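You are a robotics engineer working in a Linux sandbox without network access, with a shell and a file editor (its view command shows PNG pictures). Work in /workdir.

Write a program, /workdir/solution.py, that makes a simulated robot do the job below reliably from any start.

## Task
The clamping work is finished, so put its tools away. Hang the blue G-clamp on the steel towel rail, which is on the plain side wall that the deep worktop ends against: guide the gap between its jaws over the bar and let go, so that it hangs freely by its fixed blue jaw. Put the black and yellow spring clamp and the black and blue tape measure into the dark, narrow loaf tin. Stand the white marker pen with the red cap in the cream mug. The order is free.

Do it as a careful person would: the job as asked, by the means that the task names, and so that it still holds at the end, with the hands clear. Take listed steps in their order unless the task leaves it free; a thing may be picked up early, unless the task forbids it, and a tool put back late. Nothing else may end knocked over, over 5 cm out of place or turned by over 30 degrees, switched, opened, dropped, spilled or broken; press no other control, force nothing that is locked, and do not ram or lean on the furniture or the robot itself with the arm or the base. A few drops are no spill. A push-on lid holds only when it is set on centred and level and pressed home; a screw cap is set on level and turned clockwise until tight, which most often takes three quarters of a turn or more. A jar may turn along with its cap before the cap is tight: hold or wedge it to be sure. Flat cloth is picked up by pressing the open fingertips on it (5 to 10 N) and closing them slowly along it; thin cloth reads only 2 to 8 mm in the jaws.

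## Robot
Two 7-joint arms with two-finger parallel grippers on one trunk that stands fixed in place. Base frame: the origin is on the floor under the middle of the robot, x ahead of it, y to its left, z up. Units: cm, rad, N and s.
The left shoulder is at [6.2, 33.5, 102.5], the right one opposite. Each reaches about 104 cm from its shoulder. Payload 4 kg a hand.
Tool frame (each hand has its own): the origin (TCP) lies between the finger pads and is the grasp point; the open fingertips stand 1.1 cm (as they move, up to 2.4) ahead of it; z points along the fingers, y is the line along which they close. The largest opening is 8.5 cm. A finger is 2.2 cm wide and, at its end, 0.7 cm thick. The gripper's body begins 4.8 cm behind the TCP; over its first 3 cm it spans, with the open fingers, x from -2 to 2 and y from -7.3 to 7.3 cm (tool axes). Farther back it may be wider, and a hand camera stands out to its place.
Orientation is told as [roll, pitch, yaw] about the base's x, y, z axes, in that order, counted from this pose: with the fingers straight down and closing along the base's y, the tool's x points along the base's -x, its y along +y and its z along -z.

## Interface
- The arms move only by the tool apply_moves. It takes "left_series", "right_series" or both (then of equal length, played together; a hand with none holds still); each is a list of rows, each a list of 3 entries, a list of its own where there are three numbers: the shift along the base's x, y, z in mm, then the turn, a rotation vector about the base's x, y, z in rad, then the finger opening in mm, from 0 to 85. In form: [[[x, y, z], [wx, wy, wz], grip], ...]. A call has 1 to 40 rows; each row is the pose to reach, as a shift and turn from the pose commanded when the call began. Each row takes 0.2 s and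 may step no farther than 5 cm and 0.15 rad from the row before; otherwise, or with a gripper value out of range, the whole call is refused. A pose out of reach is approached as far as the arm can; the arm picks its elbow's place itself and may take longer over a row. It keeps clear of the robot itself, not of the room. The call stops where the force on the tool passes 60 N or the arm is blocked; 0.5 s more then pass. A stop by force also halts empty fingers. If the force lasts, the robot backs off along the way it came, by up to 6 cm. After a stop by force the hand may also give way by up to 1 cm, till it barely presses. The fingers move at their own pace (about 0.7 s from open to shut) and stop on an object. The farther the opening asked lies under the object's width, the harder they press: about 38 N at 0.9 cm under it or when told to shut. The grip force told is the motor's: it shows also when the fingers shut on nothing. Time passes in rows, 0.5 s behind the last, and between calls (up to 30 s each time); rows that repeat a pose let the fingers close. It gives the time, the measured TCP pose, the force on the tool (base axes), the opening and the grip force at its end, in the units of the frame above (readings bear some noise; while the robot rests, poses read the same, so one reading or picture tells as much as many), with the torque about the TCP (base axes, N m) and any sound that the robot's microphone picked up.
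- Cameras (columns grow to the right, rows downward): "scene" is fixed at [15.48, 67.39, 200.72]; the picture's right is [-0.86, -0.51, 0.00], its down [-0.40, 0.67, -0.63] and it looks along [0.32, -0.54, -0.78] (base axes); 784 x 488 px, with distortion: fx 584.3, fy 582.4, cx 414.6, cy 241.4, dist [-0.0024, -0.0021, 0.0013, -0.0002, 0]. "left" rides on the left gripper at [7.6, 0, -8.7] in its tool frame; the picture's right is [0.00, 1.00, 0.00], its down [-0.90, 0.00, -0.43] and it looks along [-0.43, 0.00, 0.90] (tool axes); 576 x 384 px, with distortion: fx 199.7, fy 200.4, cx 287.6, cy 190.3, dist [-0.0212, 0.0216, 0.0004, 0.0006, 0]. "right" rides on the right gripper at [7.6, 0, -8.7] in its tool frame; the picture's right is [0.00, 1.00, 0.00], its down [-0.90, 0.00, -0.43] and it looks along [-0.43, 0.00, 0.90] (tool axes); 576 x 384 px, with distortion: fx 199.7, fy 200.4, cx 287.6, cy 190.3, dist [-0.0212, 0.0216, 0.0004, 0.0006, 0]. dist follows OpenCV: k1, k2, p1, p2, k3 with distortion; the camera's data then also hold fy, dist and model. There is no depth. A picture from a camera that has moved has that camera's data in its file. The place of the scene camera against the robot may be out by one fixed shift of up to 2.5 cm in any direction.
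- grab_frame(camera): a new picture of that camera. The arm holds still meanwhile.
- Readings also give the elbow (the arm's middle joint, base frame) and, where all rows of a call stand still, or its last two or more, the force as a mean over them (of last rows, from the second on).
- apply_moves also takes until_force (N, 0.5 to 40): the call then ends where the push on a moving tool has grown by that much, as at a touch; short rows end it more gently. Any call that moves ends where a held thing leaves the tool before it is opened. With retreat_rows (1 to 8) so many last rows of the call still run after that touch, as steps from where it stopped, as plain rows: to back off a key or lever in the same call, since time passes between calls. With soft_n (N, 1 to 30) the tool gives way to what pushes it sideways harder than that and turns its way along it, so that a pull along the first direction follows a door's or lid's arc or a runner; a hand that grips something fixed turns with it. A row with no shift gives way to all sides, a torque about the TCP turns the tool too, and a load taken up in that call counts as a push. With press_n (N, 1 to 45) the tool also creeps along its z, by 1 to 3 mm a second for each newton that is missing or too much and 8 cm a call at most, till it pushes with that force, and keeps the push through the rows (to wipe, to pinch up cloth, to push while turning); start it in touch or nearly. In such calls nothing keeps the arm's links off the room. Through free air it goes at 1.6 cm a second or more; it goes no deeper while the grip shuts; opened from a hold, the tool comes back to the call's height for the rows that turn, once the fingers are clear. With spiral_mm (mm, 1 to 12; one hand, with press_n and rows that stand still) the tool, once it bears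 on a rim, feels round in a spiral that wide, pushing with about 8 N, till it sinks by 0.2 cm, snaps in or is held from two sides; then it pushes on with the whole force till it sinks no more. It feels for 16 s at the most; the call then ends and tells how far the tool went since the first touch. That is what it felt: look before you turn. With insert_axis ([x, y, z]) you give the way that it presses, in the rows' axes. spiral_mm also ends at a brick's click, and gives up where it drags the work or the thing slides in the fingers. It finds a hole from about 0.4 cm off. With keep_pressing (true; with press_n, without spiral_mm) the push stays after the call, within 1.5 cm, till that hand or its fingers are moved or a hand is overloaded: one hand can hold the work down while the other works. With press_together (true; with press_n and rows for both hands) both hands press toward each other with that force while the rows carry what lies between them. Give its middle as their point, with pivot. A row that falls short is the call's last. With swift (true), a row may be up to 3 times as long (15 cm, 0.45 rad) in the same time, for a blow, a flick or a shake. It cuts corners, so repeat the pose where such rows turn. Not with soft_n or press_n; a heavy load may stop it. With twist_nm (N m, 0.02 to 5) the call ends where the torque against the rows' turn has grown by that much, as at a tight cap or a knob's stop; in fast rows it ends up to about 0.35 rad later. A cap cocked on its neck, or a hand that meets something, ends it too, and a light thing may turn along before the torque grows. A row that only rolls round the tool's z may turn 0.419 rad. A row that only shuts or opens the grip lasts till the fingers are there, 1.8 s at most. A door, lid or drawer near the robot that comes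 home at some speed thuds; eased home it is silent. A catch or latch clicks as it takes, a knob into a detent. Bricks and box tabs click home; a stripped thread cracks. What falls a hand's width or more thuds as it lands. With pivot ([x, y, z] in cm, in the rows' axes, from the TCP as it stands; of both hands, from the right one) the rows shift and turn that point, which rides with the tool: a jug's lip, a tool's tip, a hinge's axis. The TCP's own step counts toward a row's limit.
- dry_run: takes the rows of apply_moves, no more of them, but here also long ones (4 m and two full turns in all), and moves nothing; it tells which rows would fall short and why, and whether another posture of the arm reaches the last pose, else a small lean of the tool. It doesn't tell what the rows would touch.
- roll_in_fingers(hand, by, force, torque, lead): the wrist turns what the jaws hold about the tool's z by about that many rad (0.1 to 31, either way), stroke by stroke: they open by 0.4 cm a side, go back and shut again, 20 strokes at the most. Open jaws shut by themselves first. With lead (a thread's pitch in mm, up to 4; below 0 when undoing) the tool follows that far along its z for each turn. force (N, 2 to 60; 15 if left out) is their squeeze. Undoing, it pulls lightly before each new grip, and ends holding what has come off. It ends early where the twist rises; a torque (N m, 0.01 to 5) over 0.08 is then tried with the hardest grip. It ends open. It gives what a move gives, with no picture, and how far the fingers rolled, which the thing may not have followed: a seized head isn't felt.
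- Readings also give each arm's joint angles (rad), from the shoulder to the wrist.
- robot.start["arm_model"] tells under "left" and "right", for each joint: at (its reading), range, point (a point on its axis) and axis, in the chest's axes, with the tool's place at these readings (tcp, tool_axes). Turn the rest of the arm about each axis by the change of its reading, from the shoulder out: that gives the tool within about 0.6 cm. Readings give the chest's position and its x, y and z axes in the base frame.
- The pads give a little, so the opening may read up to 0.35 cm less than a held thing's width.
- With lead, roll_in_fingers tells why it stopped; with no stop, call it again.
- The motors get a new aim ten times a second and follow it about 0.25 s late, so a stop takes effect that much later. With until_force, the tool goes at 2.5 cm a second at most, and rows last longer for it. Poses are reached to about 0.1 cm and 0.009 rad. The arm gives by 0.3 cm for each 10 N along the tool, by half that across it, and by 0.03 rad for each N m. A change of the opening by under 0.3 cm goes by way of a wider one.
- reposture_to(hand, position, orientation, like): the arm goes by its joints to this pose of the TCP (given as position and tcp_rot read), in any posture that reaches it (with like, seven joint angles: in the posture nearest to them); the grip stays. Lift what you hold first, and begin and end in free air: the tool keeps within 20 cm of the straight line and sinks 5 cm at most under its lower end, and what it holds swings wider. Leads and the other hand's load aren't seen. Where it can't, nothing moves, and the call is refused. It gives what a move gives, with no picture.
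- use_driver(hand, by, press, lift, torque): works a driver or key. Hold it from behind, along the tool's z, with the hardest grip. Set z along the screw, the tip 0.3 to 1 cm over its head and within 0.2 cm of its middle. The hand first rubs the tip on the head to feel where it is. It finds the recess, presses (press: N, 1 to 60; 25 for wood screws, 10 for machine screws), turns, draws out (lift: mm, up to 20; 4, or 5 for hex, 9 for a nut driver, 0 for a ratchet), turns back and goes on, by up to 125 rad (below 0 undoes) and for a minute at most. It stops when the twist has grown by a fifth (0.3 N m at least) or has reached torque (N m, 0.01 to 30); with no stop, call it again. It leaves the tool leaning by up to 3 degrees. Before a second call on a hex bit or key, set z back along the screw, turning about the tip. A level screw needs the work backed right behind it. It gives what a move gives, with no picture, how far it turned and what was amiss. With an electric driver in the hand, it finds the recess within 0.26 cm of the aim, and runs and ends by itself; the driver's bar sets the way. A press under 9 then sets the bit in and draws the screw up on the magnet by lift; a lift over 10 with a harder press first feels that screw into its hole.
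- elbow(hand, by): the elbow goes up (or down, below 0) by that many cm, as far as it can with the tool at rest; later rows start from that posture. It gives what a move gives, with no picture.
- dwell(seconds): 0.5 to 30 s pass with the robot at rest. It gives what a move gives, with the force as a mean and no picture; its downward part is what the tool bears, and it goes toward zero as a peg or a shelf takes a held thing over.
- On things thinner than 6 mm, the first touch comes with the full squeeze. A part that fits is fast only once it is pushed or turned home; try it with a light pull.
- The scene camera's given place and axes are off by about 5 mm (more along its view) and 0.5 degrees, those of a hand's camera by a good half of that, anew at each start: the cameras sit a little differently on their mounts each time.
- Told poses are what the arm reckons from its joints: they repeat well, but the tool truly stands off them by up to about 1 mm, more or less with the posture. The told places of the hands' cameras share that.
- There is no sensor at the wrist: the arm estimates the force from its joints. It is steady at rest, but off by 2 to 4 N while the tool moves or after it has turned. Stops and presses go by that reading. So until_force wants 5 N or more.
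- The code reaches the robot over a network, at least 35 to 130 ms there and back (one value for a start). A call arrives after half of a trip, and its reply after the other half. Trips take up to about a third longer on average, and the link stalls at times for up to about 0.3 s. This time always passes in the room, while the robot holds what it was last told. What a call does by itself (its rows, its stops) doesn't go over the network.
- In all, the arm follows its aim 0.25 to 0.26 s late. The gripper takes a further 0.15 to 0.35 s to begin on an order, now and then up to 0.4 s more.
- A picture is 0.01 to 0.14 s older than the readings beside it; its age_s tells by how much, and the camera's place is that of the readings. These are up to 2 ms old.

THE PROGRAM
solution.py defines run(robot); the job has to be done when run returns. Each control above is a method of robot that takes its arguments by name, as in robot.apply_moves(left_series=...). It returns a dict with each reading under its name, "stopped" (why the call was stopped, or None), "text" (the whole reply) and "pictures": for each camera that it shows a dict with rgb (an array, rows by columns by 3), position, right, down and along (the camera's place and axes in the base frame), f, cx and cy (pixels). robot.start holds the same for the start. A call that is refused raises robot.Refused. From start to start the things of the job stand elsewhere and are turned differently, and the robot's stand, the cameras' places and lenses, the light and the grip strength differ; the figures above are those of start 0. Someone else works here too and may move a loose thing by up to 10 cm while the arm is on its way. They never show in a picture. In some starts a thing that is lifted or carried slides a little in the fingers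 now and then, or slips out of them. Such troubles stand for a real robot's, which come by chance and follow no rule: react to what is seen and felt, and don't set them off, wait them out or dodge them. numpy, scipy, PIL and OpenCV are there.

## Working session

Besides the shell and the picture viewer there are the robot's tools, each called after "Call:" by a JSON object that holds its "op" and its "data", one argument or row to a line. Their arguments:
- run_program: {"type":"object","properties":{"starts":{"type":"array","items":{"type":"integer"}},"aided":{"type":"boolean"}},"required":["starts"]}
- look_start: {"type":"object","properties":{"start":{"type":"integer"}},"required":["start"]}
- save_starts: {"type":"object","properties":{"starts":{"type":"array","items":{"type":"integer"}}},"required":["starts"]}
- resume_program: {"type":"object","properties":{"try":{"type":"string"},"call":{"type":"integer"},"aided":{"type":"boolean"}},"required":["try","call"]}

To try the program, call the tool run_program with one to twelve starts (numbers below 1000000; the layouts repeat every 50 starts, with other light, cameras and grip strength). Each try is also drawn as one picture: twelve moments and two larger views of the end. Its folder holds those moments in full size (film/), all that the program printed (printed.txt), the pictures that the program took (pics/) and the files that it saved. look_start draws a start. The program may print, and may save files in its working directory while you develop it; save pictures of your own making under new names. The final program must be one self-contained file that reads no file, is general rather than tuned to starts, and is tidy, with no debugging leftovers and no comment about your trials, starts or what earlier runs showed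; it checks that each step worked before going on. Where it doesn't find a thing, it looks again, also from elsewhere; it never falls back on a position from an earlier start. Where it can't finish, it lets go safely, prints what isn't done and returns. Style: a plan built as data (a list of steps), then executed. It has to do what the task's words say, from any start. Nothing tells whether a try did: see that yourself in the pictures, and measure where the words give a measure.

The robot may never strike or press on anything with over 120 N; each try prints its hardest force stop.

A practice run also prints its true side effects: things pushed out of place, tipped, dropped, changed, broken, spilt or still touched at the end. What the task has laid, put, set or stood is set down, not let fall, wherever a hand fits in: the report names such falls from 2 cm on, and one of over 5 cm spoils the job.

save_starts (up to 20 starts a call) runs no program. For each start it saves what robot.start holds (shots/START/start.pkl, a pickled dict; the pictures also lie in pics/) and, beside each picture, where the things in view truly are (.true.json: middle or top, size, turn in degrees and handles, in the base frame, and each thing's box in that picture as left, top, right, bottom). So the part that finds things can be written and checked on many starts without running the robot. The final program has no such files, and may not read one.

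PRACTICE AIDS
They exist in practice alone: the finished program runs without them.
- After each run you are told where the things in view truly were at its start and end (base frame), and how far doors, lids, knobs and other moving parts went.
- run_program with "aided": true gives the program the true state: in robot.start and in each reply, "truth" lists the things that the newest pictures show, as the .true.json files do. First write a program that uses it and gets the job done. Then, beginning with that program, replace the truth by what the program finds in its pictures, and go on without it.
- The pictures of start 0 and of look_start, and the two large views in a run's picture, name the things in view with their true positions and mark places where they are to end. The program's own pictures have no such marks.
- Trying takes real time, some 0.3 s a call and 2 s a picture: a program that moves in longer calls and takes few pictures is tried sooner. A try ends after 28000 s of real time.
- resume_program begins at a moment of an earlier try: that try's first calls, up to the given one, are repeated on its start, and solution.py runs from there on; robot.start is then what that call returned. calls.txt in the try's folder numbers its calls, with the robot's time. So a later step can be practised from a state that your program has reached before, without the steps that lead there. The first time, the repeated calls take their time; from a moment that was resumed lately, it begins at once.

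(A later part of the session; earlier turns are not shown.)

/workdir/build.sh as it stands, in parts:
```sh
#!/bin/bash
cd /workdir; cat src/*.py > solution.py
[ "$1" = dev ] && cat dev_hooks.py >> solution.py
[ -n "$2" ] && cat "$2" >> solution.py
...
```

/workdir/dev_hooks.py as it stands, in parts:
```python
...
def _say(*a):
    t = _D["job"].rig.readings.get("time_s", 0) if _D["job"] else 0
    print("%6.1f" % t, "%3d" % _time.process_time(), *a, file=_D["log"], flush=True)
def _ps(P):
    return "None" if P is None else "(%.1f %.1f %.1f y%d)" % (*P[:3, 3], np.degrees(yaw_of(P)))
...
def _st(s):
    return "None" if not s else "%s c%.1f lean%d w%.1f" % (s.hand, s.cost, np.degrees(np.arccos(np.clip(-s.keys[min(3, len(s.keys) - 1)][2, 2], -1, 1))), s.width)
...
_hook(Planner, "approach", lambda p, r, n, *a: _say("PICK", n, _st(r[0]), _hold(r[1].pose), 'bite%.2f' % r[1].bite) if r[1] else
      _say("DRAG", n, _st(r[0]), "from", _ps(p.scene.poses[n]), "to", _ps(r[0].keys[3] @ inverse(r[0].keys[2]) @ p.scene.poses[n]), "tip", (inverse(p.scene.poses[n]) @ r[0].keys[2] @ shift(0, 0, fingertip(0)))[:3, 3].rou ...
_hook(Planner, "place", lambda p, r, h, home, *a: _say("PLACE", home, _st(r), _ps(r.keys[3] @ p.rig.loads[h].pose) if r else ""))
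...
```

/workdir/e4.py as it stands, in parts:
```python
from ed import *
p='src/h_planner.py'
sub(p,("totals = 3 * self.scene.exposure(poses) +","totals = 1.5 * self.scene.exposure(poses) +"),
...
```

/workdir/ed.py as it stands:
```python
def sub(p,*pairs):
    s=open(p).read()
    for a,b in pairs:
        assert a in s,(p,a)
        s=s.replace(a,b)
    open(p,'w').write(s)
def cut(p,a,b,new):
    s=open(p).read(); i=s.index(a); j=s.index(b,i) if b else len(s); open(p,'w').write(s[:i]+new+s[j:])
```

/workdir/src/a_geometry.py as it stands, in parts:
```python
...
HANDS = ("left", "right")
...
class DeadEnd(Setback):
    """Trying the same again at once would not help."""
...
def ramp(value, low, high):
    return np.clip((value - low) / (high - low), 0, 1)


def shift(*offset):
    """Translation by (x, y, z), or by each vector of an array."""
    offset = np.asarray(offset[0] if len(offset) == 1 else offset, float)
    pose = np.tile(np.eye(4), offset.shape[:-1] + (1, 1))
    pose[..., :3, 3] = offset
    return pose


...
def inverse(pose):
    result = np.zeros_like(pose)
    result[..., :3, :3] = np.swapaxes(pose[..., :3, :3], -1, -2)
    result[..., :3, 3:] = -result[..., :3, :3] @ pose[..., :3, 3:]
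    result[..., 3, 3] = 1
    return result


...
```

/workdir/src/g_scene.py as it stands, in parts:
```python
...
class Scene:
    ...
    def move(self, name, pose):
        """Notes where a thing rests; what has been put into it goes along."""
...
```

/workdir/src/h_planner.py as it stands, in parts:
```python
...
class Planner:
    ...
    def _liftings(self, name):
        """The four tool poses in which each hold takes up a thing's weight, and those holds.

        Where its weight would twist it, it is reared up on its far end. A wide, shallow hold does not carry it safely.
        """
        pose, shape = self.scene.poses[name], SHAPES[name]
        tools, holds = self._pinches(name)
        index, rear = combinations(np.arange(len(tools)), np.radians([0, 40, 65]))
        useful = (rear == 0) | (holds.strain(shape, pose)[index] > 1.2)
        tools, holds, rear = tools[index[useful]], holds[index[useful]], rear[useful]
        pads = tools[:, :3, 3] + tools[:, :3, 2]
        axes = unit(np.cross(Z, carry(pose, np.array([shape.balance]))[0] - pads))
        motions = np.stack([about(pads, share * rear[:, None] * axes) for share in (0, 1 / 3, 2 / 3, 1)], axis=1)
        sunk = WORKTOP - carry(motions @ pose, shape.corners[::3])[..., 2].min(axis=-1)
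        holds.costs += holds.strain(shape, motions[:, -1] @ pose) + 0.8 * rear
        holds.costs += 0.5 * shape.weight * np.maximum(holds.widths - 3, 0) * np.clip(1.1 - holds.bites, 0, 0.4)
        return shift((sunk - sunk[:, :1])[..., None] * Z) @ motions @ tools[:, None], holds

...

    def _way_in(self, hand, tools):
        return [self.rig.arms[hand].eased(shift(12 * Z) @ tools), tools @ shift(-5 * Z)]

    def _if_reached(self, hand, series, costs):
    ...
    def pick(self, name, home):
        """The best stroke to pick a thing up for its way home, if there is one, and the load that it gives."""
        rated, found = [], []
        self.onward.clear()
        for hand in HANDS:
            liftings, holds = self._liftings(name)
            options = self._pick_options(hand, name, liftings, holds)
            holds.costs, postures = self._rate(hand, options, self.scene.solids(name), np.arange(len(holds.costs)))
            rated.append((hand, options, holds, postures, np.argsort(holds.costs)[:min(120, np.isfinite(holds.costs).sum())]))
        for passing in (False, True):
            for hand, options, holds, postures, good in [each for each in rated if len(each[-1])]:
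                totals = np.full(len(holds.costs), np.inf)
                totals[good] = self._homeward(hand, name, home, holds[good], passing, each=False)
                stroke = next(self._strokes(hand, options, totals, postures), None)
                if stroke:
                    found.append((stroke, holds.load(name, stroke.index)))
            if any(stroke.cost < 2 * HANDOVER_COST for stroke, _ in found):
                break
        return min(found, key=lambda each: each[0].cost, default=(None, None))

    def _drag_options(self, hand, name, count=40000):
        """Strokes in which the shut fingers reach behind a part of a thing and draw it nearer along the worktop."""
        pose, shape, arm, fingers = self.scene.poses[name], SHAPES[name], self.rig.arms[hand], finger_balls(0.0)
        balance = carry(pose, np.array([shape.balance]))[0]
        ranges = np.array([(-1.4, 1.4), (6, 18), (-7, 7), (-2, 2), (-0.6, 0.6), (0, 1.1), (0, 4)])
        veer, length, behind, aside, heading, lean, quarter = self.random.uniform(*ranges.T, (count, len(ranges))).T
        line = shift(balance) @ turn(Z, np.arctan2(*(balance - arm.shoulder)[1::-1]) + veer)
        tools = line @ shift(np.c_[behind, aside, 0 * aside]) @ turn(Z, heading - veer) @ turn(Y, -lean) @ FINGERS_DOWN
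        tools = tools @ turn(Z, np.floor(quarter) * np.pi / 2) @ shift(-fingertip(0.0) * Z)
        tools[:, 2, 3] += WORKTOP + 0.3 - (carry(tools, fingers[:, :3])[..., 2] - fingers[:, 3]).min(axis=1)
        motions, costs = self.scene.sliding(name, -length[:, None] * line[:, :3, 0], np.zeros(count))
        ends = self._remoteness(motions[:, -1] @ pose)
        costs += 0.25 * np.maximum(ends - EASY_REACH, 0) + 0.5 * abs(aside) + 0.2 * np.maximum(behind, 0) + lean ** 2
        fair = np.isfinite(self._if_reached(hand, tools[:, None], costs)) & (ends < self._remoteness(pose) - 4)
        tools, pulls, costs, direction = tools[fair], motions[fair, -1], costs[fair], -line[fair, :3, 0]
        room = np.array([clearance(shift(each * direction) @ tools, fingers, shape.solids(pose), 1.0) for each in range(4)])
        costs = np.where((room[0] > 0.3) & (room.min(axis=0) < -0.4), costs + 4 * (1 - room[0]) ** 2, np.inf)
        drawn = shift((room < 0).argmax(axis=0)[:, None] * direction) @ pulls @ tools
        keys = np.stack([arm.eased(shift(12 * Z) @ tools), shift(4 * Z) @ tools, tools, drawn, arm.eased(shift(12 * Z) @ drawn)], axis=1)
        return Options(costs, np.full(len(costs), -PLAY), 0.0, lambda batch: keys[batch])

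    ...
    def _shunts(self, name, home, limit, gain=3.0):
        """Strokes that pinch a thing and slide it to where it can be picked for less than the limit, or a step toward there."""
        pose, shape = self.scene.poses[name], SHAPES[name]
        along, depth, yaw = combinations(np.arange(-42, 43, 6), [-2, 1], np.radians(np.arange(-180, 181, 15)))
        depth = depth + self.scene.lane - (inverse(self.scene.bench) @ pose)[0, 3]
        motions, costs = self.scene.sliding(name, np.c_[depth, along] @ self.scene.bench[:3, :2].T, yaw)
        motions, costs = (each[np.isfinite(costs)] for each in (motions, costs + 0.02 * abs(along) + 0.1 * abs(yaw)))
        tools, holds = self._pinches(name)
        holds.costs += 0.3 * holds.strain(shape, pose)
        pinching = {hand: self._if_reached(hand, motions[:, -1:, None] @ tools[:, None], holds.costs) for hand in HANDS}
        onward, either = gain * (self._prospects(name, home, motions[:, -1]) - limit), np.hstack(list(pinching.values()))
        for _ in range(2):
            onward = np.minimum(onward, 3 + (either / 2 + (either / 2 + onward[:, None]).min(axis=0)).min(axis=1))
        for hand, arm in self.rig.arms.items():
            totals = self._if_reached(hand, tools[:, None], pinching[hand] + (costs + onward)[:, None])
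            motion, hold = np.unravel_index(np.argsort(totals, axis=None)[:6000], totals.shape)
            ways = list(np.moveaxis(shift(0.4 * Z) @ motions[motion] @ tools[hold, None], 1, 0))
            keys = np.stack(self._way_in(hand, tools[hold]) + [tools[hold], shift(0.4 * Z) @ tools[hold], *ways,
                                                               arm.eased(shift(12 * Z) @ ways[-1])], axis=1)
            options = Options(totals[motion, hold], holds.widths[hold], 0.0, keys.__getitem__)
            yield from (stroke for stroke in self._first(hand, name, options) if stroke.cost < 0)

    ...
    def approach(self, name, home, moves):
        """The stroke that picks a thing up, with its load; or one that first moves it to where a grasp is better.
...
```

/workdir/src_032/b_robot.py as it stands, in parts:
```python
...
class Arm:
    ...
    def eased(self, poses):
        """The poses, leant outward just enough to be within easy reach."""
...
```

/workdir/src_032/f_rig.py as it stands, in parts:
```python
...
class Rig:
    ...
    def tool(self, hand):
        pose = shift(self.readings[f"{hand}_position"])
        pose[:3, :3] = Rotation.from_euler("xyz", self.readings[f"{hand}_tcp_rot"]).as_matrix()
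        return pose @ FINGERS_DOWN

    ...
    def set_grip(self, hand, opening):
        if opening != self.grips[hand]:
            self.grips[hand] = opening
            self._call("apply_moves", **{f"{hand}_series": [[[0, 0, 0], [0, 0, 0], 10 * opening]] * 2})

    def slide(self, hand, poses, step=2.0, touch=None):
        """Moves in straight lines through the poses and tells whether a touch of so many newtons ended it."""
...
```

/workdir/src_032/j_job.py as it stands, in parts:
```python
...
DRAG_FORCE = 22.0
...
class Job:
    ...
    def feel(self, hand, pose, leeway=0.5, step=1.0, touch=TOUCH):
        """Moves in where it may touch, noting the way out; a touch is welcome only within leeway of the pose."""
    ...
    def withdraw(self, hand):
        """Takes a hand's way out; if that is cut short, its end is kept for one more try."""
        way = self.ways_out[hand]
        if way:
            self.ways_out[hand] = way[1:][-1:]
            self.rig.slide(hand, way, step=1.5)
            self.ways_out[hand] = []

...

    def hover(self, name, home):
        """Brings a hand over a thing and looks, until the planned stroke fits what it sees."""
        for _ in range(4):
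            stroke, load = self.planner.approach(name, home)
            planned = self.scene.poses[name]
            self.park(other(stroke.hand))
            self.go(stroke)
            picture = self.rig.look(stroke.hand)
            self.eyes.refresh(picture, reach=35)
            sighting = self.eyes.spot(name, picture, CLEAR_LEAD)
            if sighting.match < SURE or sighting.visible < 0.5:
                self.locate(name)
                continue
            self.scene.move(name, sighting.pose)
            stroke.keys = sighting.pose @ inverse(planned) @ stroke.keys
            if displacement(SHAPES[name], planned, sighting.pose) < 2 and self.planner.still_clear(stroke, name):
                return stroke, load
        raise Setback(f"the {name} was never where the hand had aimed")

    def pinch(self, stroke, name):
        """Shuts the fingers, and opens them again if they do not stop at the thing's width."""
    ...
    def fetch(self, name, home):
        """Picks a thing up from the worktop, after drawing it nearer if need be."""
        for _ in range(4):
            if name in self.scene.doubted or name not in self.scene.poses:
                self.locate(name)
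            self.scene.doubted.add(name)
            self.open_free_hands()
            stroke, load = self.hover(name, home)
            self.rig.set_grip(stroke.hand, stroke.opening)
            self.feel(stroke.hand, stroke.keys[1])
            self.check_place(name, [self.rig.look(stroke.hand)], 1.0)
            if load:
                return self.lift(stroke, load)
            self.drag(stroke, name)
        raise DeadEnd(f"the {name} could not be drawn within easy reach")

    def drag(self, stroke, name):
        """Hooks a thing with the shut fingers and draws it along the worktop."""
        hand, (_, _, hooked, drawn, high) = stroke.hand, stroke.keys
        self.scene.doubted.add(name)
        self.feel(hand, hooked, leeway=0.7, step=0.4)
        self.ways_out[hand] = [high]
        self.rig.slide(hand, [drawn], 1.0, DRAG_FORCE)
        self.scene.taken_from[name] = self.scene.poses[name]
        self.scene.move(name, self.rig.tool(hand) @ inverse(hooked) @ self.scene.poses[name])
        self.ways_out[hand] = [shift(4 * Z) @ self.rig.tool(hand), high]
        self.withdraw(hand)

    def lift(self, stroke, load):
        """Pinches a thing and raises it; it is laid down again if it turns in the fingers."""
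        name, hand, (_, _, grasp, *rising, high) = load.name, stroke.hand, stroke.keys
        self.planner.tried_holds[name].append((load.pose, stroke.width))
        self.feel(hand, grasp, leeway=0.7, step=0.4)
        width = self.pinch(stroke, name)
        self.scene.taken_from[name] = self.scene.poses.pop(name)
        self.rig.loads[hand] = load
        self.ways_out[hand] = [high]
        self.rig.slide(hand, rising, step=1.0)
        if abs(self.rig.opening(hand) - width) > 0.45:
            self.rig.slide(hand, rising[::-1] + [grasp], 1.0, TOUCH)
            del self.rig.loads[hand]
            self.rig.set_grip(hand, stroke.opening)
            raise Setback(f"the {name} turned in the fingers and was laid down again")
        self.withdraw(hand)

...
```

```bash
cd /workdir && cat > /tmp/p3.py <<'E'
import sys; sys.path.insert(0,'/workdir')
from ed import *
g='src/g_scene.py'; h='src/h_planner.py'; j='src/j_job.py'
sub(h,("        holds.costs += 0.5 * shape.weight * np.maximum(holds.widths - 3, 0) * np.clip(1.1 - holds.bites, 0, 0.4)\n",""),
("+ 0.8 * rear\n","+ 0.8 * rear + 0.13 * shape.weight ** 2 * ramp(holds.bites, 0.75, 0.62)\n"),
("A wide, shallow hold does not carry it safely.","A shallow hold does not carry a heavy thing safely."))
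sub(j,("    def hover(self, name, home):","    def hover(self, name, home, moves):"),
("self.planner.approach(name, home)","self.planner.approach(name, home, moves)"),
("            stroke.keys = sighting.pose @ inverse(planned) @ stroke.keys\n",
 "            bound = slice(None if load else 4)\n            stroke.keys[bound] = sighting.pose @ inverse(planned) @ stroke.keys[bound]\n"),
('''after drawing it nearer if need be."""
        for _ in range(4):''','''after sliding it to a better place if need be."""
        for moves in range(8):'''),
("self.hover(name, home)","self.hover(name, home, moves)"),
('''            self.drag(stroke, name)
        raise DeadEnd(f"the {name} could not be drawn within easy reach")''','''            self.slide_thing(stroke, name)
        raise DeadEnd(f"the {name} could not be slid within easy reach")'''))
cut(j,"    def drag(","    def lift(",'''    def slide_thing(self, stroke, name):
        """Pinches a thing, or hooks it with the shut fingers, and slides it along the worktop."""
        hand, (_, _, start, *way, high) = stroke.hand, stroke.keys
        self.scene.doubted.add(name)
        self.feel(hand, start, leeway=0.7, step=0.4)
        if stroke.opening:
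            self.pinch(stroke, name)
        try:
            for pose in way:
                if self.rig.slide(hand, [pose], 1.0, DRAG_FORCE):
                    break
        finally:
            pose = self.scene.taken_from[name] = self.scene.poses[name]
            self.scene.move(name, shift((start - way[0])[2, 3] * Z) @ self.rig.tool(hand) @ inverse(start) @ pose)
            self.ways_out[hand] = [shift(4 * Z) @ self.rig.tool(hand), self.planner.above(hand, self.rig.tool(hand)[None])[0]]
            self.rig.set_grip(hand, stroke.opening)
        self.withdraw(hand)

''')
sub(j,("(_, _, start, *way, high)","(_, _, start, *way, _)"))
sub(h,('''    def _way_in(self, hand, tools):
        return [self.rig.arms[hand].eased(shift(12 * Z) @ tools), tools @ shift(-5 * Z)]
''','''    def above(self, hand, tools):
        return self.rig.arms[hand].eased(shift(12 * Z) @ tools)

    def _way_in(self, hand, tools):
        return [self.above(hand, tools), tools @ shift(-5 * Z)]
'''),
('''[arm.eased(shift(12 * Z) @ tools), shift(4 * Z) @ tools, tools, drawn, arm.eased(shift(12 * Z) @ drawn)]''','''[self.above(hand, tools), shift(4 * Z) @ tools, tools, drawn, self.above(hand, drawn)]'''),
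('''        for hand, arm in self.rig.arms.items():
            totals = self._if''','''        for hand in HANDS:
            totals = self._if'''),
('''            ways = list(np.moveaxis(shift(0.4 * Z) @ motions[motion] @ tools[hold, None], 1, 0))
            keys = np.stack(self._way_in(hand, tools[hold]) + [tools[hold], shift(0.4 * Z) @ tools[hold], *ways,
                                                               arm.eased(shift(12 * Z) @ ways[-1])], axis=1)
''','''            raised = shift(0.4 * Z) @ tools[hold]
            way = [tools[hold], raised, *np.moveaxis(motions[motion] @ raised[:, None], 1, 0)]
            keys = np.stack(self._way_in(hand, way[0]) + way + [self.above(hand, way[-1])], axis=1)
'''))
sub('dev_hooks.py',('''_say("DRAG", n, _st(r[0]), "from", _ps(p.scene.poses[n]), "to", _ps(r[0].keys[3] @''','''_say("TURN" if r[0].width > 0 else "DRAG", n, _st(r[0]), "from", _ps(p.scene.poses[n]), "to", _ps(r[0].keys[-2] @'''))
E
python3 /tmp/p3.py && sed -n 20,75p src/a_geometry.py && cat only_g.py && ONLY=G- python3 tp1.py 5 1 && ./build.sh dev only_g.py
```

```text
class Setback(Exception):
    """A step did not work out; the message says what was seen or felt."""


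class Refusal(Setback):
    """The robot would not make a move."""


class Blocked(Setback):
    """An arm could not get where it was to go."""


class DeadEnd(Setback):
    """Trying the same again at once would not help."""


def other(hand):
    return HANDS[1 - HANDS.index(hand)]


# ---------------------------------------------------------------- geometry

def unit(v):
    v = np.asarray(v, float)
    return v / (np.linalg.norm(v, axis=-1, keepdims=True) + 1e-12)


def wrap(angle):
    return (angle + np.pi) % (2 * np.pi) - np.pi


def ramp(value, low, high):
    return np.clip((value - low) / (high - low), 0, 1)


def shift(*offset):
    """Translation by (x, y, z), or by each vector of an array."""
    offset = np.asarray(offset[0] if len(offset) == 1 else offset, float)
    pose = np.tile(np.eye(4), offset.shape[:-1] + (1, 1))
    pose[..., :3, 3] = offset
    return pose


def turn(axis, angle):
    """Rotation about a unit axis by an angle, or by each angle of an array."""
    cross = np.zeros((4, 4))
    cross[:3, :3] = np.cross(np.eye(3), axis)
    angle = np.asarray(angle, float)[..., None, None]
    return np.eye(4) + np.sin(angle) * cross + (1 - np.cos(angle)) * (cross @ cross)


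def spin(vectors):
    """Rotation by each rotation vector of an array."""
    pose = shift(np.zeros_like(vectors))
PLAN[:] = [s for s in PLAN if not s.subjects or s.subjects[0] == G_CLAMP]
5 | G-:TURNl(w7.7 l24 c-14.0 12cm 0deg) TURNl(w7.7 l0 c-14.2 2cm 164deg) R(-3.6,0 x) l30 r0 c7.5 rear65 b0.84 put l88 c4.0 sk0 v4 20s | N14/13,d0.0,M0.0
1 | G-:TURNl(w2.3 l30 c-27.0 12cm -59deg) TURNl(w7.7 l12 c-16.7 2cm -90deg) R(-3.6,0 x) l30 r0 c7.3 rear65 b0.84 put l88 c3.8 sk0 v3 18s | N12/12,d0.0,M0.3
2471 solution.py
```

Call:
{"op": "run_program", "data": {
  "starts": [1,5,13,23,133,2],
  "aided": true
}}

```text
start 1: the program ran to its end; ended at 288 s after 119 calls; force stops 0; side effects: none; picture: runs/033_start1/film.png
truly, at the start (base frame, cm): spring clamp middle [71.7, 21.3, 91.2], turned 29.0 degrees; loaf tin middle [62.9, 41.7, 93.5], turned -45.0 degrees; tape measure middle [47.6, 34.6, 93.3], turned 10.0 degrees; marker pen middle [40.6, 49.9, 90.9], turned 132.0 degrees; mug top [46.6, 56.6, 90.7], turned 135.0 degrees; g clamp middle [86.6, 11.4, 91.3], turned -82.0 degrees; towel rail top [79.6, -51.2, 110.7], turned -45.0 degrees
truly, at the end (base frame, cm): spring clamp middle [71.7, 21.3, 91.2], turned 29.0 degrees; loaf tin middle [62.9, 41.7, 93.5], turned -45.0 degrees; tape measure middle [47.6, 34.6, 93.3], turned 10.0 degrees; marker pen middle [40.6, 49.9, 90.9], turned 132.0 degrees; g clamp middle [84.1, -47.5, 103.2], turned -48.0 degrees; towel rail top [79.6, -51.2, 110.7], turned -45.0 degrees
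truly, parts that move: spare battery release button turns from 0 (shut) to 14 (open) degrees: -0 at the start, -0 to -0 on the way, -0 at the end; meter dial turns from 0 (shut) to 165 (open) degrees: 0 at the start, 0 to 0 on the way, 0 at the end; spray bottle trigger turns from 0 (shut) to 20 (open) degrees: -0 at the start, -0 to -0 on the way, -0 at the end
hang the G-clamp on the towel rail: the G-clamp is no longer where it was
All the tools are put away.
sim time 288 pictures 25

start 5: the program ran to its end; ended at 276 s after 113 calls; force stops 0; side effects: none; picture: runs/033_start5/film.png
truly, at the start (base frame, cm): spring clamp middle [64.3, 22.5, 91.2], turned -158.0 degrees; loaf tin middle [55.8, 41.7, 93.5], turned -45.0 degrees; tape measure middle [33.0, 41.8, 93.3], turned -128.0 degrees; marker pen middle [39.0, 54.6, 90.9], turned -154.0 degrees; mug top [25.7, 67.3, 90.7], turned 176.0 degrees; g clamp middle [79.7, 8.3, 91.3], turned -24.0 degrees; towel rail top [72.5, -51.2, 110.7], turned -45.0 degrees; 13 amp fuse middle [52.2, 57.6, 90.3], turned 35.0 degrees; mug middle [23.9, 67.5, 94.7], turned 176.0 degrees
truly, at the end (base frame, cm): spring clamp middle [64.3, 22.5, 91.2], turned -158.0 degrees; loaf tin middle [55.8, 41.7, 93.5], turned -45.0 degrees; tape measure middle [33.0, 41.8, 93.3], turned -128.0 degrees; marker pen middle [39.0, 54.6, 90.9], turned -154.0 degrees; g clamp middle [73.0, -51.4, 103.2], turned -53.0 degrees; towel rail top [72.5, -51.2, 110.7], turned -45.0 degrees
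truly, parts that move: spare battery release button turns from 0 (shut) to 14 (open) degrees: -0 at the start, -0 to -0 on the way, -0 at the end; meter dial turns from 0 (shut) to 165 (open) degrees: 0 at the start, 0 to 0 on the way, 0 at the end; spray bottle trigger turns from 0 (shut) to 20 (open) degrees: -0 at the start, -0 to -0 on the way, -0 at the end
All the tools are put away.
sim time 276 pictures 23

start 13: the program ran to its end; ended at 245 s after 99 calls; force stops 0; side effects: none; picture: runs/033_start13/film.png
truly, at the start (base frame, cm): spring clamp middle [62.1, 19.5, 91.2], turned -45.0 degrees; loaf tin middle [62.9, 34.6, 93.5], turned -45.0 degrees; tape measure middle [42.7, 33.5, 93.3], turned 154.0 degrees; marker pen middle [45.8, 51.1, 90.9], turned 30.0 degrees; mug top [30.1, 57.4, 90.7], turned 108.0 degrees; g clamp middle [86.3, 3.7, 91.3], turned -148.0 degrees; towel rail top [79.5, -58.3, 110.7], turned -45.0 degrees
truly, at the end (base frame, cm): spring clamp middle [62.1, 19.5, 91.2], turned -45.0 degrees; loaf tin middle [62.9, 34.6, 93.5], turned -45.0 degrees; tape measure middle [42.7, 33.5, 93.3], turned 154.0 degrees; marker pen middle [45.8, 51.1, 90.9], turned 30.0 degrees; g clamp middle [80.2, -58.4, 103.2], turned -59.0 degrees; towel rail top [79.5, -58.3, 110.7], turned -45.0 degrees; mug middle [29.6, 59.1, 94.7], turned 108.0 degrees
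truly, parts that move: spare battery release button turns from 0 (shut) to 14 (open) degrees: -0 at the start, -0 to -0 on the way, -0 at the end
All the tools are put away.
sim time 245 pictures 20

start 23: the program ran to its end; ended at 312 s after 119 calls; force stops 0; side effects: none; picture: runs/033_start23/film.png
truly, at the start (base frame, cm): spring clamp middle [55.9, -3.9, 91.2], turned 87.0 degrees; loaf tin middle [69.0, 10.0, 93.5], turned -90.0 degrees; tape measure middle [55.6, 17.7, 93.3], turned -46.0 degrees; marker pen middle [55.4, 27.2, 90.9], turned -4.0 degrees; mug top [64.9, 52.8, 90.7], turned 4.0 degrees; g clamp middle [62.9, -30.3, 91.3], turned -148.0 degrees; towel rail top [15.0, -67.5, 110.7], turned -90.0 degrees
truly, at the end (base frame, cm): spring clamp middle [55.9, -3.9, 91.2], turned 87.0 degrees; loaf tin middle [69.0, 10.0, 93.5], turned -90.0 degrees; tape measure middle [55.6, 17.7, 93.3], turned -46.0 degrees; marker pen middle [55.4, 27.2, 90.9], turned -4.0 degrees; mug top [64.9, 52.8, 90.7], turned 4.0 degrees; g clamp middle [23.3, -68.0, 103.3], turned 140.0 degrees; towel rail top [15.0, -67.5, 110.7], turned -90.0 degrees
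truly, parts that move: spray bottle trigger turns from 0 (shut) to 20 (open) degrees: -0 at the start, -0 to -0 on the way, -0 at the end; spare battery release button turns from 0 (shut) to 14 (open) degrees: -0 at the start, -0 to -0 on the way, -0 at the end
hang the G-clamp on the towel rail: the G-clamp left the fingers
All the tools are put away.
sim time 312 pictures 25

start 133: the program ran to its end; ended at 205 s after 81 calls; force stops 0; side effects: none; picture: runs/033_start133/film.png
truly, at the start (base frame, cm): spring clamp middle [70.3, 26.0, 91.2], turned -47.0 degrees; loaf tin middle [70.0, 41.7, 93.5], turned -45.0 degrees; tape measure middle [53.4, 38.6, 93.3], turned 135.0 degrees; marker pen middle [35.8, 51.1, 90.9], turned 127.0 degrees; mug top [46.3, 58.6, 90.7], turned -126.0 degrees; g clamp middle [88.7, 17.3, 91.3], turned -157.0 degrees; towel rail top [86.6, -51.3, 110.7], turned -45.0 degrees
truly, at the end (base frame, cm): spring clamp middle [70.3, 26.0, 91.2], turned -47.0 degrees; loaf tin middle [70.0, 41.7, 93.5], turned -45.0 degrees; tape measure middle [53.4, 38.6, 93.3], turned 135.0 degrees; marker pen middle [35.8, 51.1, 90.9], turned 127.0 degrees; mug top [46.3, 58.6, 90.7], turned -126.0 degrees; g clamp middle [87.4, -51.2, 103.2], turned -42.0 degrees; towel rail top [86.6, -51.3, 110.7], turned -45.0 degrees
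truly, parts that move: top tool drawer slides from 0 (shut) to 420 (open) mm: 0 at the start, 0 to 0 on the way, 0 at the end; spare battery release button turns from 0 (shut) to 14 (open) degrees: -0 at the start, -0 to -0 on the way, -0 at the end; cleaning cupboard left door turns from 0 (shut) to 100 (open) degrees: 0 at the start, 0 to 0 on the way, 0 at the end
All the tools are put away.
sim time 205 pictures 16

start 2: the program ran to its end; ended at 343 s after 129 calls; force stops 0; side effects: none; picture: runs/033_start2/film.png
truly, at the start (base frame, cm): spring clamp middle [77.7, -0.2, 91.2], turned -90.0 degrees; loaf tin middle [89.0, 10.0, 93.5], turned -90.0 degrees; tape measure middle [76.0, 17.3, 93.3], turned 46.0 degrees; marker pen middle [76.3, 46.8, 90.9], turned -120.0 degrees; g clamp middle [83.9, -27.1, 91.3], turned -123.0 degrees; towel rail top [35.0, -67.5, 110.7], turned -90.0 degrees
truly, at the end (base frame, cm): spring clamp middle [77.7, -0.2, 91.2], turned -90.0 degrees; loaf tin middle [89.0, 10.0, 93.5], turned -90.0 degrees; tape measure middle [76.0, 17.3, 93.3], turned 46.0 degrees; marker pen middle [76.3, 46.8, 90.9], turned -120.0 degrees; g clamp middle [19.9, -68.2, 103.2], turned -123.0 degrees; towel rail top [35.0, -67.5, 110.7], turned -90.0 degrees
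truly, parts that move: spare battery release button turns from 0 (shut) to 14 (open) degrees: -0 at the start, -0 to -0 on the way, -0 at the end; spray bottle trigger turns from 0 (shut) to 20 (open) degrees: -0 at the start, -0 to -0 on the way, -0 at the end
hang the G-clamp on the towel rail: the right hand has no way to the towel rail any more
All the tools are put away.
sim time 343 pictures 27
```

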